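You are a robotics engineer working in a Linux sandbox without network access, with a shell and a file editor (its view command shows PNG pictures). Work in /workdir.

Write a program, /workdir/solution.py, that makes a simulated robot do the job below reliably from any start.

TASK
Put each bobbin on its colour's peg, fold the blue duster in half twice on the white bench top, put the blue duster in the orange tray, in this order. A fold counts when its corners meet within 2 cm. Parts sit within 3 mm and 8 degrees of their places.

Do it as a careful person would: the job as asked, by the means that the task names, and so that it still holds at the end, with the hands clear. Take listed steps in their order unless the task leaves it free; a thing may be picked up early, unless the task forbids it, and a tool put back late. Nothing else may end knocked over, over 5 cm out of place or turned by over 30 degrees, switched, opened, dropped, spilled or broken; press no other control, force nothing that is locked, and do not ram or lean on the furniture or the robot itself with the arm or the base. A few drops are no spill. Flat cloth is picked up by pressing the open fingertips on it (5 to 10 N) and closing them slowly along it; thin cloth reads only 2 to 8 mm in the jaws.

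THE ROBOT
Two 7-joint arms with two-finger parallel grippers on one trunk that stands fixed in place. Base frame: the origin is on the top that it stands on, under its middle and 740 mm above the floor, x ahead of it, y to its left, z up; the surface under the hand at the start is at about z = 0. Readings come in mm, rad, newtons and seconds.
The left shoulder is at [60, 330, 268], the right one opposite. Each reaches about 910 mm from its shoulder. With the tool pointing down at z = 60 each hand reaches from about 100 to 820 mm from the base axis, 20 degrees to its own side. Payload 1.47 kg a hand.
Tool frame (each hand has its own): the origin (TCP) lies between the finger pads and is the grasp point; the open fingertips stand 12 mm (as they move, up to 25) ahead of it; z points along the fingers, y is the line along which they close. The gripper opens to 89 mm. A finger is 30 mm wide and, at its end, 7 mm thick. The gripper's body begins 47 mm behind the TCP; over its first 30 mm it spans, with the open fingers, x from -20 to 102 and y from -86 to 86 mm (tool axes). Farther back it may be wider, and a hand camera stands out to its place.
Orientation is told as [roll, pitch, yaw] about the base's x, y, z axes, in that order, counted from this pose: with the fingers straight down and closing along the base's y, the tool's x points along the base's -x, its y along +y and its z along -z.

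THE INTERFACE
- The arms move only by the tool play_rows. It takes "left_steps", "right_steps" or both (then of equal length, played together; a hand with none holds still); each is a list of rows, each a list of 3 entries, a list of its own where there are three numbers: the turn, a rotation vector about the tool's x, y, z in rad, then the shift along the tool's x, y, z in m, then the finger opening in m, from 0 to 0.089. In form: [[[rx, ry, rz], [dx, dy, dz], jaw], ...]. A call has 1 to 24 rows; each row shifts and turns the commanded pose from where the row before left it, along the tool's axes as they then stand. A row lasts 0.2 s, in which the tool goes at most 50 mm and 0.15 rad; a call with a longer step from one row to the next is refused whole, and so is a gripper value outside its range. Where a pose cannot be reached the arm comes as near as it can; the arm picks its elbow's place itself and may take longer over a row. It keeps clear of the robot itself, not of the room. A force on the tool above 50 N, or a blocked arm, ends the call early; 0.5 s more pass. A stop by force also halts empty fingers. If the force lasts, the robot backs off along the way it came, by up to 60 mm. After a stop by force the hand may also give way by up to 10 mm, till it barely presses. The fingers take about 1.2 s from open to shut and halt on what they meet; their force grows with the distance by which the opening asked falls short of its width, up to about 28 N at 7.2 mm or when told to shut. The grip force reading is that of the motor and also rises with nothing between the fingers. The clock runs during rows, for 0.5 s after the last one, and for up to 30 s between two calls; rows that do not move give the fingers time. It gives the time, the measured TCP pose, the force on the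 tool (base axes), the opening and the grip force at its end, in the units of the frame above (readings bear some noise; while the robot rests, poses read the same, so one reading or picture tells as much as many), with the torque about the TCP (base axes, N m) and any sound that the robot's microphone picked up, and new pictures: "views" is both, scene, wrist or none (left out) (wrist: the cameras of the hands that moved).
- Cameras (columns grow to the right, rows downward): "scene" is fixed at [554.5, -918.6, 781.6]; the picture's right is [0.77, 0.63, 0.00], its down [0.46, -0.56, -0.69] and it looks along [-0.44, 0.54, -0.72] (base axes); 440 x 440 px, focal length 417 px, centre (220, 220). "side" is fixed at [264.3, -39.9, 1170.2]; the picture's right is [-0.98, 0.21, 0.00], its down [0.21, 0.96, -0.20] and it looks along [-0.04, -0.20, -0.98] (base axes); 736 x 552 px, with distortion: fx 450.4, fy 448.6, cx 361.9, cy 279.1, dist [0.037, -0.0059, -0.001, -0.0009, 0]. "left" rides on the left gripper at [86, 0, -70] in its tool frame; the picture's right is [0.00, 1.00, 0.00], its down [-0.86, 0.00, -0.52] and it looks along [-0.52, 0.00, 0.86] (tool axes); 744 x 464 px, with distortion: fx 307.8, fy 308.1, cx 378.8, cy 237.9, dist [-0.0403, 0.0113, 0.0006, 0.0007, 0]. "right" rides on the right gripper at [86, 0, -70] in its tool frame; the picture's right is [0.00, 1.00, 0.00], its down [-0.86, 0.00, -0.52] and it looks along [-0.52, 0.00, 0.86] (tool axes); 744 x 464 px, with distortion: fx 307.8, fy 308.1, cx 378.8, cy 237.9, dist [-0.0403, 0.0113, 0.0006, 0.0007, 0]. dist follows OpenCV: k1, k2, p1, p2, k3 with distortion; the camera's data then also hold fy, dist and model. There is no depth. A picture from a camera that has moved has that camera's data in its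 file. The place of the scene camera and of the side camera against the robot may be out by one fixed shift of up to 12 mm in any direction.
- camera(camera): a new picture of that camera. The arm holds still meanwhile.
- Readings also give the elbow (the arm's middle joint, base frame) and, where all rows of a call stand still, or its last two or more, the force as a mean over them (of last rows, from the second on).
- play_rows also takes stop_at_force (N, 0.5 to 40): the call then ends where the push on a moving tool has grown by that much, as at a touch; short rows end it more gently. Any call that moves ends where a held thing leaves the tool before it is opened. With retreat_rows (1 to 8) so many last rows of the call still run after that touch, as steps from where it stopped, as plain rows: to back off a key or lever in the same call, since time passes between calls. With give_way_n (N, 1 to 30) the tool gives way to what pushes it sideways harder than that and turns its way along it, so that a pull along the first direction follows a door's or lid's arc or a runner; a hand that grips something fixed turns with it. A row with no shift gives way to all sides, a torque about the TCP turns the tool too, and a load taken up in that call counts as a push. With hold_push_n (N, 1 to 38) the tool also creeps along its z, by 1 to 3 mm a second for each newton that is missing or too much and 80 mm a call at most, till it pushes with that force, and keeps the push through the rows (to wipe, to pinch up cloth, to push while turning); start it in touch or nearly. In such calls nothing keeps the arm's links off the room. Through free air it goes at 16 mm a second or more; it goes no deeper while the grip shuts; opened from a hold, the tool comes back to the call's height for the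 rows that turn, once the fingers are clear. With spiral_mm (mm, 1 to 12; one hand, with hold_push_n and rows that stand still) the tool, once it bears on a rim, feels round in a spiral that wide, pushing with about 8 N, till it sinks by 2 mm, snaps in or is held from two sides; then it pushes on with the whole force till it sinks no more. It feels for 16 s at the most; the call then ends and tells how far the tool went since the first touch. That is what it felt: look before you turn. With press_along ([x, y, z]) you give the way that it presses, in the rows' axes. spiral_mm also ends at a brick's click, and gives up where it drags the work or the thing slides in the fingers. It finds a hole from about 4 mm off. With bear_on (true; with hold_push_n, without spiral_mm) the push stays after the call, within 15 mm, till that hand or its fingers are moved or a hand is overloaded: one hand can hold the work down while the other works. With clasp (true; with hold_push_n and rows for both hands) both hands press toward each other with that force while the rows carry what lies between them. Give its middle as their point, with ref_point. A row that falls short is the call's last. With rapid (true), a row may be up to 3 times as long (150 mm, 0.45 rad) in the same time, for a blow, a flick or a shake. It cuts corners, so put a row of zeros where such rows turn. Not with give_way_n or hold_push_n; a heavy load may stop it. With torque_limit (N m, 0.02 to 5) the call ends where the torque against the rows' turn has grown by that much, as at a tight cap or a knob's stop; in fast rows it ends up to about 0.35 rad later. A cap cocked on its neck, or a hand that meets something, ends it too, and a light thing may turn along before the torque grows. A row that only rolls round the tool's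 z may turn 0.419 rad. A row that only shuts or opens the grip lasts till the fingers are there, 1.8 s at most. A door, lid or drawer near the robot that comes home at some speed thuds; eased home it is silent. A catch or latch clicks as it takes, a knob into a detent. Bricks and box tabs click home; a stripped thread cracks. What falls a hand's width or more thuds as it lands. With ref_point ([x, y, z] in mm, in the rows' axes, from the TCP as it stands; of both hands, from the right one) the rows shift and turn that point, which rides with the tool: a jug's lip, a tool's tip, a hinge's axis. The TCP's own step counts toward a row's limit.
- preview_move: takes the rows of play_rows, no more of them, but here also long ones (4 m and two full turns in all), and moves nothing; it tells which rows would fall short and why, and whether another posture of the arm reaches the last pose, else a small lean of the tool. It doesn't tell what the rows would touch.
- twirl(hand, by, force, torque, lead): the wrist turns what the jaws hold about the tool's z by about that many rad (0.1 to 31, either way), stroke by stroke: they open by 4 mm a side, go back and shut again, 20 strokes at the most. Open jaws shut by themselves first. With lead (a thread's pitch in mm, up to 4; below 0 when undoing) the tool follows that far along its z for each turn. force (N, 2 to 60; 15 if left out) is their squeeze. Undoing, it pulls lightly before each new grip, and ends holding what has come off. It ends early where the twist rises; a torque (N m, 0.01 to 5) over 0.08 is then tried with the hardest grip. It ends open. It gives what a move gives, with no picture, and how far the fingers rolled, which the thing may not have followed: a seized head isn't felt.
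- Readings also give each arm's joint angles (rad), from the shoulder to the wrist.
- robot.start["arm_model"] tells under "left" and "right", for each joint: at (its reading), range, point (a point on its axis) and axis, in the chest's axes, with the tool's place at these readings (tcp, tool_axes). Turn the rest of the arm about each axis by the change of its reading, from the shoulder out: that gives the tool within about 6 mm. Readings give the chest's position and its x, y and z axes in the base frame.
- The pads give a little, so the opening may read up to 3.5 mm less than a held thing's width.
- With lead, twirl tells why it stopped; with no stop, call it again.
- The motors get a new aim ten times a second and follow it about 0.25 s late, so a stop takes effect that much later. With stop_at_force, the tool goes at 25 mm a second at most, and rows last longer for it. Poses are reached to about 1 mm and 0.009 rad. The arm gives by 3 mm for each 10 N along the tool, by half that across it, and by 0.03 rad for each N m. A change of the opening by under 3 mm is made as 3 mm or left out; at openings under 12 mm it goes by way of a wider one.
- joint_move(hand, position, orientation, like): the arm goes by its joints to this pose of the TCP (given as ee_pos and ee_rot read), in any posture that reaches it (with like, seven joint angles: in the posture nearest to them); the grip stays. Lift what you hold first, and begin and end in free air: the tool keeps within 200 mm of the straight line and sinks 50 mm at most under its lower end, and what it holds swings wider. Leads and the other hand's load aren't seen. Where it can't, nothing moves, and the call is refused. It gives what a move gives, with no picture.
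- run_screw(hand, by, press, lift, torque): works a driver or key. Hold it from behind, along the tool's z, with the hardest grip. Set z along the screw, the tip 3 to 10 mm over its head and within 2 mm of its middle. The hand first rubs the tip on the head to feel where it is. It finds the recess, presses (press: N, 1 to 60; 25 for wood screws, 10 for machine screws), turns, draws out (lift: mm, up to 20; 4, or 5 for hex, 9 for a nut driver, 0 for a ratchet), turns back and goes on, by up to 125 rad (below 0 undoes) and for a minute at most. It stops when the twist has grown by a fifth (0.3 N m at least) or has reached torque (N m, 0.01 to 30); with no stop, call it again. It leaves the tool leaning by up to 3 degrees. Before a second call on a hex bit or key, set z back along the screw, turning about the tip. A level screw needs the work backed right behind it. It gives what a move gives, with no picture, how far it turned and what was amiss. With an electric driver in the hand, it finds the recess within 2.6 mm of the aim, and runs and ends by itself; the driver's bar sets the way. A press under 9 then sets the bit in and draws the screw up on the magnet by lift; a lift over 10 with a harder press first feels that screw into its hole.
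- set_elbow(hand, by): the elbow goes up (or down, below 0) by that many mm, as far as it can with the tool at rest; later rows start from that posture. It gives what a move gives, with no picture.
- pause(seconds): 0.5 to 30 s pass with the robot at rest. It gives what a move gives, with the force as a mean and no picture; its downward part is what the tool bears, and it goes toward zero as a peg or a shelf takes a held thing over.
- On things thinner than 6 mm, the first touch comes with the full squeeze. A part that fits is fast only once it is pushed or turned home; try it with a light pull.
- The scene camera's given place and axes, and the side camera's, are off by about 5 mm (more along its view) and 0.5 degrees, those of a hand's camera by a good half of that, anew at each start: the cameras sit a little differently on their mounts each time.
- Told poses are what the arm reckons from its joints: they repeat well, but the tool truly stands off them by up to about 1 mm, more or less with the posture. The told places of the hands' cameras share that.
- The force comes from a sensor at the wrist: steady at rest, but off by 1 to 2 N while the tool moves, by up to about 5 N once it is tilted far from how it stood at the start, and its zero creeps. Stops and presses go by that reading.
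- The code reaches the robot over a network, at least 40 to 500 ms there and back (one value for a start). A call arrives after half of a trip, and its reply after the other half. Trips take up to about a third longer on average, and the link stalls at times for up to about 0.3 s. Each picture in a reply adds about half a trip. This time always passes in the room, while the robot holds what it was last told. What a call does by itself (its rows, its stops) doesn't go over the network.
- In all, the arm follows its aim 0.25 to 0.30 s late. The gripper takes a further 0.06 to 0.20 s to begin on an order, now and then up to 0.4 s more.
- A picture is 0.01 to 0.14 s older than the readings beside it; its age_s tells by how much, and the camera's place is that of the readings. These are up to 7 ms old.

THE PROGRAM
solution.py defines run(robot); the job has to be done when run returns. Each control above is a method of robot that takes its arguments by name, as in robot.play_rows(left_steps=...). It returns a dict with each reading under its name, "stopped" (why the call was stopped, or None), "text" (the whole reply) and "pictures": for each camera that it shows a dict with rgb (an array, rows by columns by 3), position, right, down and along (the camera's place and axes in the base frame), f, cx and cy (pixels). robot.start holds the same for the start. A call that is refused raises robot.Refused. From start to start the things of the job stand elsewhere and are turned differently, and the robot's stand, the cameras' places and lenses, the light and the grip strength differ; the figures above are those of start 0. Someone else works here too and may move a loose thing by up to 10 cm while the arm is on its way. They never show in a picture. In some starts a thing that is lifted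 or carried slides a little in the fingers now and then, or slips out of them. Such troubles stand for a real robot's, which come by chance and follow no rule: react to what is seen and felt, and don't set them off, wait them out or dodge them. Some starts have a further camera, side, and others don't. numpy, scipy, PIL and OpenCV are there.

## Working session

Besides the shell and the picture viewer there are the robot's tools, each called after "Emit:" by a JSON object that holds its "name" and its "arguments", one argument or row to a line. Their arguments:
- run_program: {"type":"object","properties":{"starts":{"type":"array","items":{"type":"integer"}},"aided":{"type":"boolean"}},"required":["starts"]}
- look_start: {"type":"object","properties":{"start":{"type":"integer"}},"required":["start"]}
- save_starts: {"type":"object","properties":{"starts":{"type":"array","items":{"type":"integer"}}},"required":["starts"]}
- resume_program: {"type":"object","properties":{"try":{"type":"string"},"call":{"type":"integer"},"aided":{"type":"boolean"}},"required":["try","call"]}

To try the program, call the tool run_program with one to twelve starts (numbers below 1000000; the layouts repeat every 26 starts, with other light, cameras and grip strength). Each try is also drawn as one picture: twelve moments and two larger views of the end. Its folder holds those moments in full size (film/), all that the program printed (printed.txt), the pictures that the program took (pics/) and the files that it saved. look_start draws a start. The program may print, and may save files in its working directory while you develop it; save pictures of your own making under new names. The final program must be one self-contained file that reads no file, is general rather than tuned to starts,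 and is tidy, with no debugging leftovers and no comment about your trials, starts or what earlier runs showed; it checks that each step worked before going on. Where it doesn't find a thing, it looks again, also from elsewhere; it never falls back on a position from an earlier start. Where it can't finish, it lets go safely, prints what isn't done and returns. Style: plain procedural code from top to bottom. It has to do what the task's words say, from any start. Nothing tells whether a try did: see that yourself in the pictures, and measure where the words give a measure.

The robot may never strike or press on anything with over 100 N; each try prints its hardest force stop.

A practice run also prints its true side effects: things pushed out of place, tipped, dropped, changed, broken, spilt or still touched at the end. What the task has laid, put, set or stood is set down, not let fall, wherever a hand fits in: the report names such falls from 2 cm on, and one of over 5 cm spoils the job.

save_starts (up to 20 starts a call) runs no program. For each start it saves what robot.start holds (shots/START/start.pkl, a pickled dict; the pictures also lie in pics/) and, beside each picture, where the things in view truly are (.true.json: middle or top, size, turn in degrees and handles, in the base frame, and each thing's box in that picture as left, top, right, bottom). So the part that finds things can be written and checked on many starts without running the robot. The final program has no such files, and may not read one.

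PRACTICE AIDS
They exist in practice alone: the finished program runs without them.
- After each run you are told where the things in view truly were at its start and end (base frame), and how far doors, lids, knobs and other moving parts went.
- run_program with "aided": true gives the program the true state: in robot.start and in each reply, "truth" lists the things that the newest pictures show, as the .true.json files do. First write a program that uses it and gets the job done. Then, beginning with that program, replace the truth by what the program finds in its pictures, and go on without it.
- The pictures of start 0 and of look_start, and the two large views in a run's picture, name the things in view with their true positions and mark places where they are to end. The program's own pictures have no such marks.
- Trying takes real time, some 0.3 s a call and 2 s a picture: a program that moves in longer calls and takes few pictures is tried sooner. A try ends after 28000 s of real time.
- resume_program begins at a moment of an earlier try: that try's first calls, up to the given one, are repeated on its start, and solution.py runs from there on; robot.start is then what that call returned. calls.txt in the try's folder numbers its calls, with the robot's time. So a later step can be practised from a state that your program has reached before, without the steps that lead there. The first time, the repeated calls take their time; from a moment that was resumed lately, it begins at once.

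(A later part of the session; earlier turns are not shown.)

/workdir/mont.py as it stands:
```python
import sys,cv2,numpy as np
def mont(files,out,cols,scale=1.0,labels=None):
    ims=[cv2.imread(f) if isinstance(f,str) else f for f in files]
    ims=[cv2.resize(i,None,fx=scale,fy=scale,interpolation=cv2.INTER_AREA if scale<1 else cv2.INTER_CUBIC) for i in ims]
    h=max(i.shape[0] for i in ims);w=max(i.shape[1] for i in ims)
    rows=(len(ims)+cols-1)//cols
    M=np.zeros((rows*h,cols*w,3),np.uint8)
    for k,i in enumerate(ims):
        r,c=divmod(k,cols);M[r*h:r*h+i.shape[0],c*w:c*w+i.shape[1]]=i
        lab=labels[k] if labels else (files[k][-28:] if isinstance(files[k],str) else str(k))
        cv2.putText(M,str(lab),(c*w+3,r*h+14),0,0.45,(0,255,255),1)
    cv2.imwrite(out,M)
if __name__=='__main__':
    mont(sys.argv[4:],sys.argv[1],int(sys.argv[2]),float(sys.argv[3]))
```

View /workdir/v/a.png

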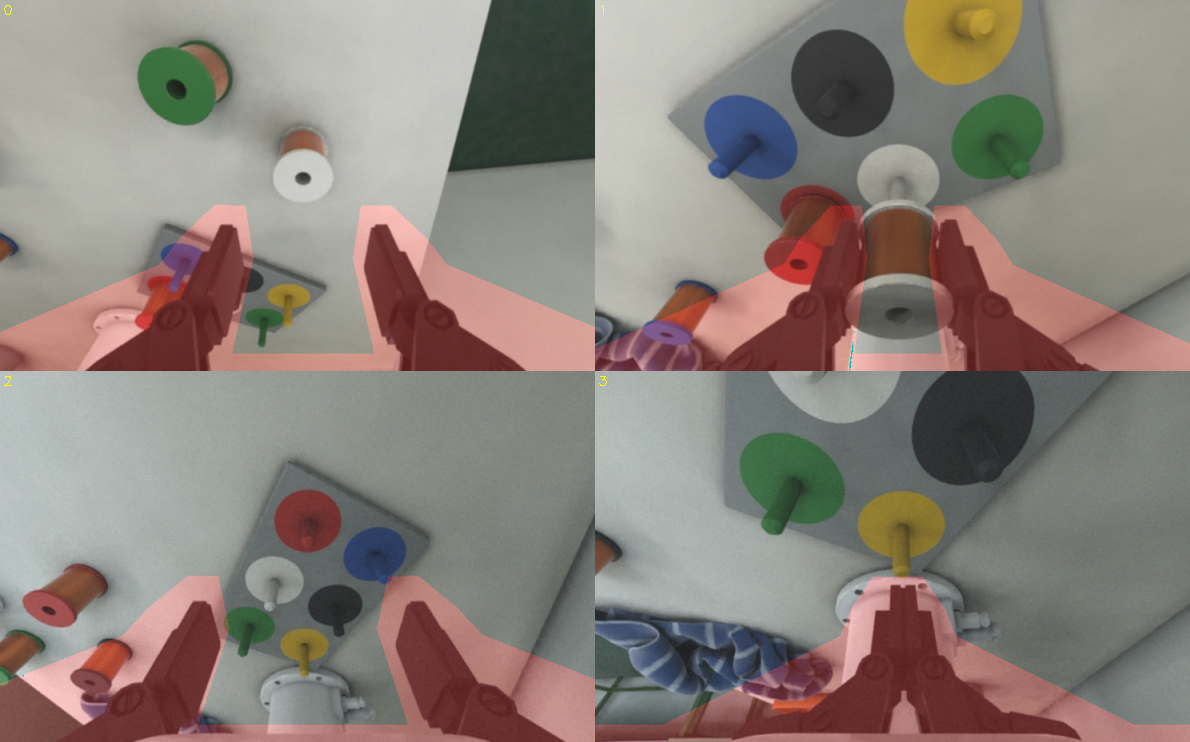

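```bash
cd /workdir && ls && ls src dev runs && cat src/00_head.py src/10_arm.py
```

```text
dev
mont.py
ov.py
overview.txt
pics
runs
shots
sl.py
solution.py
src
start0
v
dev:
bob_aided.py
e1.py
e2.py
e3.py
e4.py
kin0.py
lib0.py
off.py
t1.py
vis0.py

runs:
003_start0
004_start1
004_start16
004_start18
004_start20
004_start3
004_start8
005_start0
006_start10
006_start15
006_start22
006_start24
006_start3
006_start4

src:
00_head.py
10_arm.py
20_see.py
"""Bobbins onto their pegs, then the duster is spread, folded twice and laid in the tray.

Lengths are in mm and angles in degrees, in the base frame, unless a name says otherwise.
"""
import itertools

import cv2
import numpy as np
from scipy import ndimage
from scipy.optimize import least_squares, linear_sum_assignment
from scipy.spatial.transform import Rotation

HANDS = ("left", "right")
DOWN = np.diag([-1.0, 1.0, -1.0])
UP = np.array([0.0, 0.0, 1.0])
OPEN = 89.0

COLOURS = ("red", "yellow", "green", "blue", "white", "black")
BOBBIN_RADIUS, BOBBIN_HEIGHT, BORE_RADIUS = 20.5, 46.0, 5.0
PLATE_TOP, PEG_TOP, DISC_RADIUS = 10.0, 48.0, 28.0
PEG_GRID = np.array([(u, v) for v in (-34.0, 34.0) for u in (-68.0, 0.0, 68.0)])
PLATE_HALF = np.array([104.0, 70.0])
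BENCH_DEPTH = 680.0
TRAY_HALF, TRAY_FLOOR, TRAY_RIM = 136.0, 4.0, 28.0

now = {}


class GiveUp(Exception):
    """A step cannot be finished."""


# ---------------------------------------------------------------- geometry

def vec(*values):
    return np.array(values, float)


def at(xy, z):
    return vec(xy[0], xy[1], z)


def norm(v):
    return float(np.linalg.norm(v))


def unit(v):
    return v / max(norm(v), 1e-9)


def heading(v):
    return float(np.degrees(np.arctan2(v[1], v[0])))


def toward(angle):
    return vec(np.cos(np.radians(angle)), np.sin(np.radians(angle)))


def across(v):
    return vec(-v[1], v[0])


def wrap(angle):
    return (angle + 180.0) % 360.0 - 180.0


def plane_turn(angle):
    return np.array([toward(angle), toward(angle + 90.0)]).T


def pointing(yaw, pitch=0.0, roll=0.0):
    """Tool axes; with a positive pitch the fingers lean toward the camera's side and lift it."""
    return Rotation.from_euler("xyz", [roll, pitch, yaw], degrees=True).as_matrix() @ DOWN


def turn_between(a, b):
    return Rotation.from_matrix(a.T @ b).as_rotvec()


# ---------------------------------------------------------------- arm model

def spin(axis, angle):
    k = np.array([[0, -axis[2], axis[1]], [axis[2], 0, -axis[0]], [-axis[1], axis[0], 0]])
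    return np.eye(3) + np.sin(angle) * k + (1 - np.cos(angle)) * (k @ k)


def read_arm_model(start):
    for hand in HANDS:
        told = start["arm_model"][hand]
        axes = np.array(told["axis"], float)
        now[hand + " arm"] = {
            "at": np.array(told["at"]), "range": np.array(told["range"]), "point": np.array(told["point"]),
            "axis": axes / np.linalg.norm(axes, axis=1, keepdims=True), "tcp": np.array(told["tcp"]),
            "tool": np.array(told["tool_axes"]).T, "chest": np.array(start["chest position"], float)}


def foot(hand):
    """Where the arm stands on the bench."""
    return now[hand + " arm"]["point"][0][:2]


def forward(hand, joints):
    """Tool place, tool axes, and each joint's point and axis."""
    arm = now[hand + " arm"]
    turn, shift, points, axes = np.eye(3), arm["chest"], [], []
    for axis, point, change in zip(arm["axis"], arm["point"], joints - arm["at"]):
        points.append(turn @ point + shift)
        axes.append(turn @ axis)
        step = spin(axis, change)
        shift = shift + turn @ (point - step @ point)
        turn = turn @ step
    return turn @ arm["tcp"] + shift, turn @ arm["tool"], np.array(points), np.array(axes)


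def inverse(hand, place, axes, seed, free=(0, 1, 3, 4, 5, 6)):
    """Joint angles for a pose, moving only the free joints from the seed; None if out of reach."""
    joints, free = np.array(seed, float), list(free)
    limits = now[hand + " arm"]["range"]
    for _ in range(25):
        tcp, tool, points, joint_axes = forward(hand, joints)
        sine = np.cross(tool.T, axes.T).sum(axis=0) / 2
        twist = sine if np.trace(tool.T @ axes) > 2 else tool @ turn_between(tool, axes)
        error = np.concatenate([(place - tcp) / 300, twist])
        if norm(error) < 1e-3:
            joints = (joints + np.pi) % (2 * np.pi) - np.pi
            inside = np.all(joints > limits[:, 0] + 0.07) and np.all(joints < limits[:, 1] - 0.07)
            return joints if inside else None
        jacobian = np.vstack([np.cross(joint_axes, tcp - points).T / 300, joint_axes.T])[:, free]
        step = jacobian.T @ np.linalg.solve(jacobian @ jacobian.T + 1e-3 * np.eye(6), error)
        joints[free] += step * min(1.0, 0.5 / np.abs(step).max())
    return None


HAND_BALLS = np.array([(0, 0, -115, 45), (0, 35, -70, 32), (0, -35, -70, 32), (86, 0, -82, 27), (50, 0, -115, 22),
                       (0, 42, -35, 20), (0, -42, -35, 20), (0, 22, 5, 17), (0, -22, 5, 17)], float)


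def arm_balls(hand, joints):
    """Balls (x, y, z, radius) round the arm; the last ones, from the wrist on, make up the hand."""
    tcp, tool, points, axes = forward(hand, joints)
    shoulder, upper, elbow, wrist, flange = points[[0, 2, 3, 4, 6]]
    links = [((shoulder + upper) / 2, 65), (upper, 58), (elbow + 55 * axes[3], 65), (elbow - 55 * axes[3], 65),
             (0.7 * elbow + 0.3 * wrist, 62), (0.35 * elbow + 0.65 * wrist, 62),
             (wrist, 62), (flange - 90 * tool[:, 2], 50), (flange - 20 * tool[:, 2], 46)]
    links = np.array([(*centre, radius) for centre, radius in links])
    return np.vstack([links, np.column_stack([HAND_BALLS[:, :3] @ tool.T + tcp, HAND_BALLS[:, 3]])])


TRUNK_BALLS = np.array([(0, 0, 30, 52), (35, 0, 105, 36), (-20, 0, 105, 36), (-75, 0, 115, 38), (-140, 0, 960, 110)]
                       + [(-(z - 100) / 6, 0, z, 22) for z in range(130, 900, 30)], float)


def gap_between(a, b):
    return float((np.linalg.norm(a[:, None, :3] - b[None, :, :3], axis=2) - a[:, None, 3] - b[None, :, 3]).min())


def clearance(hand, joints, other=None):
    """Least distance from the arm to the wall, the trunk, its own column and the other arm."""
    balls = arm_balls(hand, joints)
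    column = np.array([(*foot(hand), z, 50) for z in (20, 60, 100, 140, 180)] + [(*foot(hand), 260, 72)])
    gaps = [(balls[:, 0] - balls[:, 3]).min() - (now["front"] - BENCH_DEPTH) - 5,
            gap_between(balls, TRUNK_BALLS), gap_between(balls[6:], column), (balls[:12, 2] - balls[:12, 3]).min()]
    if other is not None:
        gaps.append(gap_between(balls, other))
    return min(gaps)


def other_hand(hand):
    return HANDS[hand == "left"]


def other_balls(hand):
    return arm_balls(other_hand(hand), joints_of(other_hand(hand)))


def posture(hand, place, axes, other=None, margin=8.0, swivels=(0.0, 0.45, -0.45, 0.9, -0.9)):
    """A clear elbow-up posture for a pose, or None."""
    sense = now[hand + " arm"]["axis"][0][2]
    azimuth = heading((place - 200 * axes[:, 2])[:2] - foot(hand))
    for swivel in swivels:
        seed = vec(sense * np.radians(azimuth) - swivel, -0.2, swivel, 2.2, 0.0, 1.1, 0.0)
        seed[6] = np.radians(wrap(sense * (azimuth + 180 - heading(-across(axes[:2, 1])))))
        joints = inverse(hand, place, axes, seed)
        if joints is not None and clearance(hand, joints, other) > margin:
            return joints
    return None


# ---------------------------------------------------------------- moving

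def place_of(hand):
    return np.array(now["reading"][hand + "_ee_pos"], float)


def axes_of(hand):
    return Rotation.from_euler("xyz", now["reading"][hand + "_ee_rot"]).as_matrix() @ DOWN


def joints_of(hand):
    return np.array(now["reading"][hand + "_joint angles"], float)


def gap_of(hand):
    return now["reading"][hand + "_finger_gap"]


def rows_along(hand, way, counts):
    """Rows through the way's (place, axes, opening) marks; None keeps a value."""
    place, axes, jaw, rows = place_of(hand), axes_of(hand), now[hand + " jaw"], []
    for (next_place, next_axes, next_jaw), count in zip(way, counts):
        shift = np.zeros(3) if next_place is None else (next_place - place) / count
        turn = np.zeros(3) if next_axes is None else turn_between(axes, next_axes) / count
        for opening in np.linspace(jaw, jaw if next_jaw is None else next_jaw, count + 1)[1:]:
            rows.append([turn.tolist(), (axes.T @ shift / 1000).tolist(), float(opening) / 1000])
            place, axes, jaw = place + shift, axes @ Rotation.from_rotvec(turn).as_matrix(), opening
    return rows


def row_counts(ways, step, least):
    counts = np.full(len(next(iter(ways.values()))), least)
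    for hand, way in ways.items():
        place, axes = place_of(hand), axes_of(hand)
        for i, (next_place, next_axes, _) in enumerate(way):
            next_place, next_axes = place if next_place is None else next_place, axes if next_axes is None else next_axes
            counts[i] = np.ceil(max(counts[i], norm(next_place - place) / step, norm(turn_between(axes, next_axes)) / 0.14))
            place, axes = next_place, next_axes
    return counts


def move(ways, step=45.0, least=1, **options):
    """Plays the hands' ways together. Returns why it was stopped, or None."""
    counts = row_counts(ways, step, least)
    rows = {hand: rows_along(hand, way, counts) for hand, way in ways.items()}
    for first in range(0, counts.sum(), 24):
        steps = {hand + "_steps": rows[hand][first:first + 24] for hand in rows}
        now["reading"] = now["robot"].play_rows(**steps, **options)
        for hand in rows:
            now[hand + " jaw"] = steps[hand + "_steps"][-1][2] * 1000
        if now["reading"]["stopped"]:
            break
    return now["reading"]["stopped"]


def go(hand, place=None, axes=None, jaw=None, **options):
    return move({hand: [(place, axes, jaw)]}, **options)


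def reachable(hand, way):
    """Asks the robot whether the way can be played from where the hand is."""
    rows = rows_along(hand, way, [max(1, 20 // len(way))] * len(way))
    return "short" not in now["robot"].preview_move(**{hand + "_steps": rows})["text"]


def sweep_is_clear(hand, first, last, lowest):
    other = other_balls(hand)
    least = min(5.0, clearance(hand, first, other) - 2)
    for joints in np.linspace(first, last, int(np.abs(last - first).max() / 0.12) + 3)[1:-1]:
        if clearance(hand, joints, other) < least or forward(hand, joints)[0][2] < lowest:
            return False
    return True


def travel(hand, place, axes, goal=None, lowest=None):
    """Takes the hand through free air to a pose, by its joints. Returns whether it got there."""
    other = other_balls(hand)
    goal = posture(hand, place, axes, other) if goal is None else goal
    if goal is None:
        return False
    first = joints_of(hand)
    lowest = min(place[2], place_of(hand)[2]) - 8 if lowest is None else lowest
    ends = []
    for joints in (first, goal):
        tcp, tool = forward(hand, joints)[:2]
        radial = tcp[:2] - foot(hand)
        detours = [at(foot(hand) + unit(radial) * reach, max(tcp[2], lowest) + rise) + vec(ahead, 0, 0)
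                   for reach, rise, ahead in ((norm(radial), 70, 0), (360, 90, 0), (norm(radial), 70, 130), (330, 200, 100))]
        ends.append([q for q in (posture(hand, p, tool, other) for p in detours) if q is not None])
    routes = [[]] + [[q] for q in ends[0] + ends[1]] + [list(pair) for pair in itertools.product(*ends)]
    for route in routes:
        stations = [first] + route + [goal]
        if all(sweep_is_clear(hand, a, b, lowest) for a, b in zip(stations, stations[1:])):
            if all(sweep(hand, a, b) for a, b in zip(stations, stations[1:])):
                return go(hand, place, axes) is None if norm(place_of(hand) - place) > 4 else True
            if norm(joints_of(hand) - first) > 0.05:
                return False
    return False


def sweep(hand, first, last):
    pieces = int(np.ceil(max(np.abs(last - first)[:6].max() / 1.1, 1e-3)))
    for joints in np.linspace(first, last, pieces + 1)[1:]:
        tcp, tool = forward(hand, joints)[:2]
        try:
            now["reading"] = now["robot"].joint_move(
                hand=hand, position=tcp.tolist(), like=joints.tolist(),
                orientation=Rotation.from_matrix(tool @ DOWN).as_euler("xyz").tolist())
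        except now["robot"].Refused as refusal:
            trace("refused", hand, tcp, refusal)
            return False
        if now["reading"]["stopped"]:
            trace("sweep stopped", now["reading"]["stopped"])
            return False
    return True
```

```bash
cd /workdir && cat src/20_see.py; cat dev/off.py; cat dev/lib0.py; cat dev/bob_aided.py
```

```text
# ---------------------------------------------------------------- pictures

def corrected(picture, correction):
    """The picture with its camera shifted and turned, in the camera's own axes."""
    frame = np.array([picture["right"], picture["down"], picture["along"]], float).T
    return {"rgb": picture["rgb"], "told": picture, "place": np.array(picture["position"], float) + frame @ correction[:3],
            "frame": frame @ Rotation.from_rotvec(correction[3:], degrees=True).as_matrix(),
            "matrix": np.array([[picture["f"], 0, picture["cx"]], [0, picture.get("fy", picture["f"]), picture["cy"]], [0, 0, 1.0]]),
            "dist": np.array(picture.get("dist", [0.0] * 5), float)}


def look(hand):
    view = corrected(now["robot"].camera(camera=hand)["pictures"][hand], now[hand + " camera"])
    view["free"] = free_of_fingers(view, hand)
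    return view


def free_of_fingers(view, hand):
    """Mask of the part of a hand camera's picture that its own fingers do not hide."""
    mask = np.full(view["rgb"].shape[:2], 255, np.uint8)
    half = gap_of(hand) / 2
    for side in (-1, 1):
        for outline in (((half - 3, 28), (half + 12, 28), (half + 19, 5), (half + 22, -22), (half - 3, -22)),
                        ((half + 19, -8), (half + 62, -40), (half + 62, -50), (half - 3, -50), (half - 3, -20))):
            corners = np.array([(x, side * y, z) for x in (-18, 18) for y, z in outline])
            pixels = np.column_stack(project(view, corners @ axes_of(hand).T + place_of(hand)))
            cv2.fillConvexPoly(mask, cv2.convexHull(pixels[pixels[:, 0] > -9000].astype(np.int32)), 0)
    mask[-22:] = 0
    return mask


def project(view, points):
    local = (np.asarray(points, float) - view["place"]) @ view["frame"]
    depth = np.maximum(local[..., 2], 1e-3)
    x, y = local[..., 0] / depth, local[..., 1] / depth
    square = np.minimum(x * x + y * y, 9.0)
    k1, k2, p1, p2, k3 = view["dist"]
    radial = 1 + square * (k1 + square * (k2 + square * k3))
    u = view["matrix"][0, 0] * (x * radial + 2 * p1 * x * y + p2 * (square + 2 * x * x)) + view["matrix"][0, 2]
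    v = view["matrix"][1, 1] * (y * radial + p1 * (square + 2 * y * y) + 2 * p2 * x * y) + view["matrix"][1, 2]
    return np.where(square < 9, u, -9999.0), np.where(square < 9, v, -9999.0)


def rays(view, pixels):
    flat = cv2.undistortPoints(np.asarray(pixels, float).reshape(-1, 1, 2), view["matrix"], view["dist"]).reshape(-1, 2)
    return np.column_stack([flat, np.ones(len(flat))]) @ view["frame"].T


def on_level(view, pixels, z):
    """Where the pixels' rays meet the level z."""
    lines = rays(view, pixels)
    return (view["place"] + lines * ((z - view["place"][2]) / lines[:, 2:]))[:, :2]


def sample(view, xy, z, image=None):
    """Colours at a two-dimensional array of points on the level z, and which of them are in sight."""
    u, v = (c.astype(np.float32) for c in project(view, np.dstack([xy, np.full(xy.shape[:2], float(z))])))
    colours = cv2.remap(np.ascontiguousarray(view["rgb"] if image is None else image), u, v, cv2.INTER_LINEAR)
    return colours.astype(np.float32), cv2.remap(view["free"], u, v, cv2.INTER_LINEAR) == 255


def grid(low, high, cell):
    return np.dstack(np.meshgrid(np.arange(low[0], high[0], cell), np.arange(low[1], high[1], cell), indexing="ij"))


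def bench_white(view):
    """The colour that the bench has in this picture."""
    if "white" not in view:
        colours, seen = sample(view, grid((-150, -900), (now["front"] - 20, 700), 12.0), 0)
        colours = colours[seen & (colours.min(axis=2) > 0.75 * colours.max(axis=2)) & (colours.max(axis=2) > 70)]
        view["white"] = np.median(colours, axis=0) if len(colours) > 20 else vec(150, 150, 150)
    return view["white"]


def balanced(view, colours):
    """Colours against the bench's, which becomes (1, 1, 1)."""
    return colours / bench_white(view).astype(np.float32)


def colour_fit(shades, colour):
    """How well balanced shades fit a named colour, from 0 to 1."""
    red, green, blue = np.moveaxis(np.log(np.maximum(shades, 0.02)), -1, 0)
    warm, cool, light = red - green, blue - green, (red + green + blue) / 3
    centre, spread = {"red": ((0.95, 0.0), 0.33), "yellow": ((0.2, -1.1), 0.35), "green": ((-0.65, -0.55), 0.28),
                      "blue": ((-0.42, 0.62), 0.25), "copper": ((0.55, -0.42), 0.2),
                      "white": ((0.0, 0.0), 0.12), "black": ((0.0, 0.06), 0.2)}[colour]
    fit = np.exp(-0.5 * (((warm - centre[0]) ** 2 + (cool - centre[1]) ** 2) / spread ** 2) ** 2)
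    if colour == "white":
        fit = fit * np.clip((light + 0.25) / 0.2, 0, 1)
    if colour == "black":
        fit = fit * np.clip((-0.45 - light) / 0.25, 0, 1)
    return fit


def ring_mean(image, inner, outer, cell):
    reach = int(outer / cell) + 1
    distance = cell * np.hypot(*np.mgrid[-reach:reach + 1, -reach:reach + 1])
    kernel = ((distance >= inner) & (distance <= outer)).astype(np.float32)
    return cv2.filter2D(image.astype(np.float32), -1, kernel / kernel.sum(), borderType=cv2.BORDER_CONSTANT)


def rim_points(view, centre, radius, z, reach, spokes=48):
    """Points of sharpest change of colour near a circle, with the strength of that change."""
    step = reach / 12
    radii = radius + step * np.arange(-16, 17)
    spokes = np.array([toward(a) for a in np.arange(spokes) * 360.0 / spokes])
    colours, seen = sample(view, centre + spokes[:, None] * radii[None, :, None], z)
    change = np.linalg.norm(ndimage.gaussian_filter1d(balanced(view, colours), 1.5, axis=1, order=1), axis=2)
    rows, best = np.arange(len(spokes)), change[:, 4:-4].argmax(axis=1) + 4
    before, peak, after = change[rows, best - 1], change[rows, best], change[rows, best + 1]
    offset = np.clip(0.5 * (after - before) / np.maximum(2 * peak - before - after, 1e-6), -0.5, 0.5)
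    good = seen.all(axis=1) & (peak >= before) & (peak >= after) & (peak * 12 > 0.06)
    return (centre + spokes * (radii[best] + step * offset)[:, None])[good]


def fit_circle(view, centre, radius, z, reaches):
    """Centre of a circle of known size near a guess, and the share of its rim that was found."""
    share = 0.0
    for reach in reaches:
        points = rim_points(view, centre, radius, z, reach)
        if len(points) < 10:
            return centre, 0.0
        fit = least_squares(lambda c: np.linalg.norm(points - c, axis=1) - radius, centre, loss="cauchy", f_scale=reach / 5)
        centre, share = fit.x, np.sum(np.abs(fit.fun) < 1.3) / 48
    return centre, share


# ---------------------------------------------------------------- bobbins and holder in pictures

def see_bobbin(view, colour, low, high, top=BOBBIN_HEIGHT, cell=1.5):
    """The middle of the best upright bobbin of a colour within a box, and its score; None if there is none."""
    xy = grid(np.asarray(low) - 25, np.asarray(high) + 25, cell)
    colours, seen = sample(view, xy, top)
    shades = balanced(view, cv2.GaussianBlur(colours, (0, 0), 1.0 / cell))
    light = np.log(shades.mean(axis=2) + 0.03)
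    flange = ring_mean(light, 8, 16, cell)
    evenness = np.sqrt(np.maximum(ring_mean(light * light, 8, 16, cell) - flange ** 2, 0))
    bore = flange - ring_mean(light, 0, 3.2, cell)
    score = ring_mean(colour_fit(shades, colour) * seen, 7, 17, cell) ** 2 * np.clip(bore - 1.5 * evenness, 0, 0.5)
    for hand in HANDS:
        score[np.linalg.norm(xy - foot(hand), axis=2) < 80] = 0
    for _ in range(3):
        best = np.unravel_index(score.argmax(), score.shape)
        if score[best] < 0.04:
            break
        centre, bore_share = fit_circle(view, xy[best], BORE_RADIUS, top, (3.0, 2.0))
        centre, share = fit_circle(view, centre, BOBBIN_RADIUS, top, (2.5, 1.5))
        if share + bore_share > 1.0 and share > 0.3 and norm(centre - xy[best]) < 4:
            return centre, float(score[best]) * (share + bore_share)
        score[np.linalg.norm(xy - xy[best], axis=2) < 15] = 0
    return None


def peg_places(pose):
    return pose[:2] + PEG_GRID @ plane_turn(pose[2]).T


def search_holder(view, low, high, colours=None, cell=3.0):
    """Rough pose (x, y, turn) of the holder within a box, its pegs' colours and a score up to 1."""
    xy = grid(np.asarray(low) - 110, np.asarray(high) + 110, cell)
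    shades, seen = sample(view, xy, PLATE_TOP)
    shades = balanced(view, shades)
    discs = {}
    for colour in COLOURS:
        fit = colour_fit(shades, colour) * seen
        discs[colour] = np.maximum(ring_mean(fit, 0, 26, cell) - 0.8 * ring_mean(fit, 30, 38, cell), 0)
    any_disc = np.max(list(discs.values()), axis=0)
    maps = [any_disc] * 6 if colours is None else [discs[colour] for colour in colours]
    edge, best = int(80 / cell), (-1.0, None, None)
    rows, columns = np.array(any_disc.shape) - edge
    for turn in np.arange(0.0, 180.0 if colours is None else 360.0, 3.0):
        offsets = np.rint(peg_places(vec(0, 0, turn)) / cell).astype(int)
        total = sum(m[edge + i:rows + i, edge + j:columns + j] for m, (i, j) in zip(maps, offsets))
        if total.max() > best[0]:
            index = np.array(np.unravel_index(total.argmax(), total.shape)) + edge
            best = (float(total.max()), vec(*xy[tuple(index)], turn), index + offsets)
    table = np.array([[discs[colour][tuple(cell_index)] for colour in COLOURS] for cell_index in best[2]])
    if colours is None:
        colours = [COLOURS[k] for k in linear_sum_assignment(-table)[1]]
    return best[1], colours, float(np.mean([table[i, COLOURS.index(colour)] for i, colour in enumerate(colours)]))


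def disc_rims(view, pose, reach):
    rims = [rim_points(view, peg, DISC_RADIUS, PLATE_TOP, reach, 60) for peg in peg_places(pose)]
    return np.vstack(rims), np.repeat(np.arange(6), [len(rim) for rim in rims])


def fit_holder(view, pose, reaches=(5.0, 3.0, 1.5)):
    """The holder's pose from the rims of its colour discs, and how many rim points agree with it."""
    count = 0
    for reach in reaches:
        points, owners = disc_rims(view, pose, reach)
        if len(points) < 20:
            return pose, 0
        fit = least_squares(lambda p: np.linalg.norm(points - peg_places(p)[owners], axis=1) - DISC_RADIUS,
                            pose, loss="cauchy", f_scale=reach / 5)
        pose, count = fit.x, int(np.sum(np.abs(fit.fun) < 0.7))
    return pose, count


def calibrate(views, poses):
    """The hand camera's seat on its mount, from views of the holder from several sides."""
    seen = []
    for view, pose in zip(views, poses):
        points, owners = disc_rims(view, pose, 3.0)
        pixels = np.column_stack(project(view, np.column_stack([points, np.full(len(points), PLATE_TOP)])))
        seen.append((view["told"], pixels, owners))

    def misfit(guess):
        parts = [guess[:3] / 3.0 * 0.5, guess[3:6] / 0.3 * 0.5]
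        for told, pixels, owners in seen:
            points = on_level(corrected(told, guess[:6]), pixels, PLATE_TOP)
            parts.append(np.linalg.norm(points - peg_places(guess[6:])[owners], axis=1) - DISC_RADIUS)
        return np.concatenate(parts)

    guess = np.concatenate([np.zeros(6), poses[0]])
    for scale in (3.0, 0.5):
        fit = least_squares(misfit, guess, loss="soft_l1", f_scale=scale)
        guess = fit.x
    return guess[:6], guess[6:], float(np.median(np.abs(fit.fun)))

import sys, glob, json, pickle, os
src=''.join(open(f).read() for f in sorted(glob.glob('/workdir/src/*.py')))
def trace(*a): print(*a)
exec(src)
np.set_printoptions(precision=2,suppress=True,linewidth=200)
read_arm_model(pickle.load(open('/workdir/shots/0/start.pkl','rb')))
now['front']=500.0
def truth(i):
    T = {}
    for j in (i%26, i%26 + 26):
        for f in glob.glob(f'/workdir/shots/{j}/pics/*.true.json'):
            for t in json.load(open(f))['things']: T[t['name']] = t
    return T
def loadview(f, gap=89, corr=np.zeros(6)):
    c = json.load(open(f.replace('.png', '.json')))
    c['rgb'] = cv2.imread(f)[:, :, ::-1].copy()
    v = corrected(c, corr)
    if 'scene' in f or 'side' in f:
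        v['free']=np.full(c['rgb'].shape[:2],255,np.uint8); return v
    cam=np.array([[0,1,0],[-0.8554,0,-0.518],[-0.518,0,0.8554]]).T
    R=v['frame']@cam.T; p=v['place']-R@[86,0,-70]
    now['reading']={'right_ee_pos':p,'right_ee_rot':Rotation.from_matrix(R@DOWN).as_euler('xyz'),'right_finger_gap':gap}
    v['free']=free_of_fingers(v,'right'); v['tcp']=p; v['tool']=R
    return v
sys.path.insert(0,'/workdir')
from mont import mont
import time, json, pickle, os
import numpy as np
import cv2
from scipy.spatial.transform import Rotation as Rot

DOWN = np.diag([-1.0, 1.0, -1.0])
S = {}
def A(*v): return np.array(v, float)
def rot_of(rpy): return Rot.from_euler('xyz', rpy).as_matrix() @ DOWN
def down(yaw, pitch=0.0, roll=0.0): return rot_of(np.radians([roll, pitch, yaw]))
def begin(robot):
    S['robot'] = robot; S['r'] = robot.start; S['t0'] = time.time(); S['n'] = 0
    S['jaw'] = {h: (robot.start[h + '_finger_gap'] if robot.start[h + '_finger_gap'] > 12 else 0.0) for h in ('left', 'right')}
def pos(h): return np.array(S['r'][h + '_ee_pos'], float)
def ori(h): return rot_of(S['r'][h + '_ee_rot'])
def duster():
    for t in S['r'].get('truth', []) or []:
        if t['name'] == 'blue duster': return t
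def report(tag=''):
    r = S['r']
    log(f"[{tag}] t={r['clock']:.1f} real={time.time()-S['t0']:.0f} stop={r['stopped']}")
    for h in ('left', 'right'):
        log("    ", h, r[h + '_ee_pos'], np.degrees(r[h + '_ee_rot']).round(1), 'F', r[h + '_contact_force'], 'gap', r[h + '_finger_gap'], r[h + '_gripper_force'], 'q', r[h + '_joint angles'])
    d = duster()
    if d: log('     duster', {k: v for k, v in d.items() if k not in ('name', 'box')})
def rows_for(h, way, counts):
    p, R, jaw = pos(h), ori(h), S['jaw'][h]
    rows = []
    for (p1, R1, j1), n in zip(way, counts):
        p1 = p if p1 is None else np.array(p1, float); R1 = R if R1 is None else R1; j1 = jaw if j1 is None else j1
        rv = Rot.from_matrix(R.T @ R1).as_rotvec() / n
        dp = (p1 - p) / n; j0 = jaw
        for k in range(n):
            rows.append([rv.tolist(), (R.T @ dp / 1000).tolist(), float(np.clip(j0 + (j1 - j0) * (k + 1) / n, 0, 89)) / 1000])
            R = R @ Rot.from_rotvec(rv).as_matrix()
        p, jaw = p1, j1
    S['jaw'][h] = min(jaw, 89)
    return rows
def move(ways, step=45.0, turn=0.14, least=1, **kw):
    n = len(next(iter(ways.values())))
    counts = [least] * n
    for h, way in ways.items():
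        p, R = pos(h), ori(h)
        for i, (p1, R1, _) in enumerate(way):
            p1 = p if p1 is None else np.array(p1, float); R1 = R if R1 is None else R1
            counts[i] = max(counts[i], int(np.ceil(np.linalg.norm(p1 - p) / step)), int(np.ceil(Rot.from_matrix(R.T @ R1).magnitude() / turn)))
            p, R = p1, R1
    rows = {h: rows_for(h, way, counts) for h, way in ways.items()}
    total = sum(counts)
    views = kw.pop('views', 'none')
    for i in range(0, total, 24):
        S['r'] = S['robot'].play_rows(**{h + '_steps': r[i:i + 24] for h, r in rows.items()}, views=views if i + 24 >= total else 'none', **kw)
        if S['r']['stopped']: break
    return S['r']
def go(h, p=None, R=None, jaw=None, **kw): return move({h: [(p, R, jaw)]}, **kw)
def cam(name):
    r = S['robot'].camera(camera=name)
    if 'truth' in r: S['r'] = {**S['r'], 'truth': r['truth']}
    return r['pictures'][name]
def jmove(h, p, R, like=None):
    rpy = Rot.from_matrix(R @ DOWN).as_euler('xyz').tolist()
    kw = {} if like is None else {'like': [float(x) for x in like]}
    S['r'] = S['robot'].joint_move(hand=h, position=[float(x) for x in p], orientation=rpy, **kw)
    return S['r']
def log(*a):
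    with open('log.txt', 'a') as f: print(*a, file=f)
_print = print
print_real = _print
def preview(h, way, counts):
    j = S['jaw'][h]
    rows = rows_for(h, way, counts); S['jaw'][h] = j
    return S['robot'].preview_move(**{h + '_steps': rows})
BASE = {'right': A(60, -330, 0), 'left': A(60, 330, 0)}
def things():
    S.setdefault('T', {})
    for t in S['r'].get('truth', []) or []: S['T'][t['name']] = t
    return S['T']
def polar(h, p):
    d = A(*p[:2]) - BASE[h][:2]
    return np.linalg.norm(d), np.degrees(np.arctan2(d[1], d[0]))
def arc(h, p1, R1, jaw=None, rmin=0):
    p0, R0 = pos(h), ori(h)
    (r0, a0), (r1, a1) = polar(h, p0), polar(h, p1)
    n = int(abs(a1 - a0) / 20) + 1
    def split(R, a):
        yaw = np.degrees(np.arctan2(-R[0, 1], R[1, 1]))
        rel = (yaw - a) % 360
        return rel, Rot.from_euler('z', -yaw, degrees=True).as_matrix() @ R
    (d0, T0), (d1, T1) = split(R0, a0), split(R1, a1)
    n = max(n, int(abs(d1 - d0) / 60) + 1)
    way = []
    for k in range(1, n + 1):
        t = k / n; a = a0 + t * (a1 - a0); r = r0 + t * (r1 - r0)
        T = T0 @ Rot.from_rotvec(t * Rot.from_matrix(T0.T @ T1).as_rotvec()).as_matrix()
        R = Rot.from_euler('z', a + d0 + t * (d1 - d0), degrees=True).as_matrix() @ T
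        way.append((BASE[h] + A(r * np.cos(np.radians(a)), r * np.sin(np.radians(a)), p0[2] + t * (p1[2] - p0[2])), R, jaw))
    return way
def bobbins_aided(robot, views='none'):
    things()
    h = 'right'
    T = things(); H = T['bobbin holder']; a = np.radians(H['yaw']); Rh = np.array([[np.cos(a), -np.sin(a)], [np.sin(a), np.cos(a)]])
    grid = dict(blue=(-68, 34), black=(0, 34), yellow=(68, 34), red=(-68, -34), white=(0, -34), green=(68, -34))
    pegs = {c: A(*H['centre'][:2]) + Rh @ g for c, g in grid.items()}
    left = set(grid)
    for c in sorted(grid, key=lambda c: polar(h, pegs[c])[0]):
        b = A(*things()[c + ' wire bobbin']['centre'][:2]); left.discard(c)
        rb, ab = polar(h, b); rp, ap = polar(h, pegs[c])
        tilt = -np.clip((205 - min(rb, rp)) / 85 * 16, 0, 20)
        best = None
        for dy in (np.arange(140, 221, 10) if tilt < 0 else np.arange(90, 271, 10)):
            y = np.radians(ab + dy); v = A(-np.sin(y), np.cos(y))
            cl = min([70] + [np.linalg.norm(b + s * 36 * v - A(*T[o + ' wire bobbin']['centre'][:2])) for o in left for s in (-1, 1)]) - abs(dy - 180) * 0.05
            if best is None or cl > best[0]: best = (cl, dy)
        R = down(ab + best[1], tilt)
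        move({h: arc(h, A(*b, 125), R, 62)}, views=views); report(c + ' hover')
        go(h, A(*b, 30), R, 62, step=30, views=views); report('down')
        go(h, None, None, 0, views=views); report('grip'); log(things()[c + ' wire bobbin'])
        R = down(ap + 180, tilt)
        go(h, A(*b, 100))
        move({h: arc(h, A(*pegs[c], 100), R)}); report('over')
        go(h, A(*pegs[c], 86), R, views=views); report('over2'); log(things()[c + ' wire bobbin'], pegs[c])
        go(h, A(*pegs[c], 34), R, step=5, stop_at_force=4, views=views); report('inserted'); log(things()[c + ' wire bobbin'], pegs[c])
        go(h, None, None, 52)
        go(h, A(*pegs[c], 125), R, views=views); report('up'); log(things()[c + ' wire bobbin'], pegs[c])
```

```bash
cd /workdir && python3 mont.py v/a.png 2 1.0 start0/pics/000_side.png start0/pics/000_scene.png runs/006_start4/pics/$(ls runs/006_start4/pics | grep png | sed -n 5p) runs/006_start4/pics/$(ls runs/006_start4/pics | grep png | sed -n 6p); ls runs/006_start4/pics | grep png | head -20; cat overview.txt | head -60
```

```text
000_left.png
000_right.png
000_scene.png
000_side.png
002_right.png
004_right.png
005_right.png
007_right.png
008_right.png
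010_right.png
012_right.png
013_right.png
014_right.png
018_right.png
019_right.png
022_right.png
023_right.png
025_right.png
026_right.png
030_right.png
stopped None
text clock: 0.0
left_ee_pos: [462.0, -32.8, 273.2]
left_ee_rot: [0.0, 0.0, 0.0]
left_contact_force: [0.0, 0.0, 0.0]
left_wrist_torque: [0.0, 0.0, 0.0]
left_finger_gap: 88.8
left_gripper_force: 0.1
left_joint angles: [0.592, 0.222, 0.162, 1.639, -0.037, 1.285, -2.381]
left_elbow: [151.1, 258.9, 542.0]
right_ee_pos: [68.7, -730.4, 334.0]
right_ee_rot: [0.0, 0.0, 0.002]
right_contact_force: [0.0, 0.0, 0.0]
right_wrist_torque: [0.0, 0.0, 0.0]
right_finger_gap: 88.8
right_gripper_force: 0.0
right_joint angles: [-1.52, -0.265, -0.024, 2.012, -0.005, 1.396, 1.597]
right_elbow: [57.0, -304.0, 564.9]
chest position: [-0.1, 0.0, 268.0]
chest axes: [[1.0, -0.0002, 0.0], [0.0002, 1.0, 0.0], [0.0, 0.0, 1.0]]
clock 0.0
left_ee_pos [462.0, -32.8, 273.2]
left_ee_rot [0.0, 0.0, 0.0]
left_contact_force [0.0, 0.0, 0.0]
left_wrist_torque [0.0, 0.0, 0.0]
left_finger_gap 88.8
left_gripper_force 0.1
left_joint angles [0.592, 0.222, 0.162, 1.639, -0.037, 1.285, -2.381]
left_elbow [151.1, 258.9, 542.0]
right_ee_pos [68.7, -730.4, 334.0]
right_ee_rot [0.0, 0.0, 0.002]
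right_contact_force [0.0, 0.0, 0.0]
right_wrist_torque [0.0, 0.0, 0.0]
right_finger_gap 88.8
right_gripper_force 0.0
right_joint angles [-1.52, -0.265, -0.024, 2.012, -0.005, 1.396, 1.597]
right_elbow [57.0, -304.0, 564.9]
chest position [-0.1, 0.0, 268.0]
chest axes [[1.0, -0.0002, 0.0], [0.0002, 1.0, 0.0], [0.0, 0.0, 1.0]]
arm_model {'left': {'at': [0.59097, 0.22148, 0.16232, 1.63834, -0.03718, 1.28456, -2.3815], 'range': [[-3.05433, 3.05433], [-2.02458, 2.05949], [-3.05433, 3.05433], [-0.05236, 3.15905], [-3.05433, 3.05433], [-1.65806, 3.10669], [-3.05433, 3.05433]], 'point': [[60.0, 330.0, 0.0], [60.0, 330.0, 0.0], [113.4, 294.1, 285.9], [150.7, 258.9, 274.5], [406.7, 19.6, 252.2], [406.7, 19.6, 252.2], [461.8, -32.7, 155.2]], 'axis': [[0.0, 0.0, -1.0], [0.5572, 0.8304, 0.0], [-0.1824, 0.1224, -0.9756], [0.6808, 0.7317, -0.0355], [-0.6955, 0.6608, 0.2822], [0.6888, 0.7249, 0.0002], [-0.0002, 0.0, 1.0]], 'slides': [False, False, False, False, False, False, False], 'tcp': [461.9, -32.7, 5.4], 'tool_axes': [[-1.0, -0.0003, -0.0002], [-0.0003, 1.0, 0.0], [0.0002, 0.0, -1.0]]}, 'right': {'at': [-1.52001, -0.26529, -0.02478, 2.01202, -0.00611, 1.39557, 1.5975], 'range': [[-3.05433, 3.05433], [-2.02458, 2.05949], [-3.05433, 3.05433], [-0.05236, 3.15905], [-3.05433, 3.05433], [-1.65806, 3.10669], [-3.05433, 3.05433]], 'point': [[60.0, -330.0, 0.0], [60.0, -330.0, 0.0], [56.1, -253.3, 282.8], [57.4, -303.9, 296.5], [66.7, -654.6, 312.9], [66.7, -654.6, 312.9], [68.9, -730.5, 215.8]], 'axis': [[0.0, 0.0, 1.0], [0.9987, 0.0508, 0.0], [-0.0133, 0.2618, 0.965], [0.9996, 0.0269, 0.0065], [0.0276, -0.9842, -0.1751], [0.9996, 0.028, 0.0005], [0.0005, 0.0008, -1.0]], 'slides': [False, False, False, False, False, False, False], 'tcp': [69.0, -730.4, 66.0], 'tool_axes': [[-1.0, -0.0013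, -0.0005], [-0.0013, 1.0, 0.0008], [0.0005, 0.0008, -1.0]]}}
{'position': (3,), 'right': (3,), 'down': (3,), 'along': (3,), 'f': 307.8, 'cx': 378.8, 'cy': 237.9, 'fy': 308.1, 'dist': (5,), 'model': 'radial', 'age_s': 0.046, 'rgb': (464, 744, 3)}
0 ['scene', 'right', 'left', 'side'] [462.0, -32.8, 273.2] [68.7, -730.4, 334.0] [-0.1, 0.0, 268.0] scene [ 554.5 -918.6  781.6]
      {'name': 'bobbin holder', 'centre': [61.0, -539.0, 24.0], 'size': [208.0, 140.0, 48.0], 'yaw': 91.0, 'tilt': 0, 'foot_top_z': [0.0, 48.0]}
      red wire bobbin [276.0, -560.0, 23.0] [41.0, 41.0, 46.0] 0
      white wire bobbin [372.0, -533.0, 23.0] [41.0, 41.0, 46.0] 0
      green wire bobbin [382.0, -600.0, 23.0] [41.0, 41.0, 46.0] 0
      blue wire bobbin [393.0, -397.0, 23.0] [41.0, 41.0, 46.0] 0
      black wire bobbin [303.0, -465.0, 23.0] [41.0, 41.0, 46.0] 0
      yellow wire bobbin [319.0, -702.0, 23.0] [41.0, 41.0, 46.0] 0
      {'name': 'blue duster', 'centre': [256.0, -198.0, 19.0], 'corners': [[396.0, -144.0, 5.0], [158.0, -104.0, 9.0], [164.0, -228.0, 1.0], [335.0, -334.0, 1.0]], 'top_z': 62.0, 'own_corners': [[223.0, -225.0, 1.0], [145.0, -143.0, 1.0], [313.0, -187.0, 1.0], [335.0, -334.0, 1.0]], 'lies_open': 0.29}
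      {'name': 'white bench top', 'top': [110.0, -260.0, 0.0], 'size': [1280.0, 680.0], 'yaw': 90.0}
      {'name': 'orange tray', 'centre': [260.0, 125.0, 14.0], 'size': [272.0, 272.0, 28.0], 'yaw': 90.0, 'tilt': 0, 'foot_top_z': [0.0, 28.0]}
1 ['scene', 'right', 'left', 'side'] [495.2, -18.1, 261.1] [68.6, -730.4, 285.9] [0.1, 0.0, 267.9] scene [970.8  28.6 843.5]
      {'name': 'bobbin holder', 'centre': [31.0, -593.0, 24.0], 'size': [208.0, 140.0, 48.0], 'yaw': 45.0, 'tilt': 0, 'foot_top_z': [0.0, 48.0]}
      red wire bobbin [203.0, -560.0, 23.0] [41.0, 41.0, 46.0] 0
      white wire bobbin [184.0, -381.0, 23.0] [41.0, 41.0, 46.0] 0
      green wire bobbin [378.0, -744.0, 23.0] [41.0, 41.0, 46.0] 0
      blue wire bobbin [373.0, -549.0, 23.0] [41.0, 41.0, 46.0] 0
      black wire bobbin [344.0, -464.0, 23.0] [41.0, 41.0, 46.0] 0
      yellow wire bobbin [255.0, -734.0, 23.0] [41.0, 41.0, 46.0] 0
```

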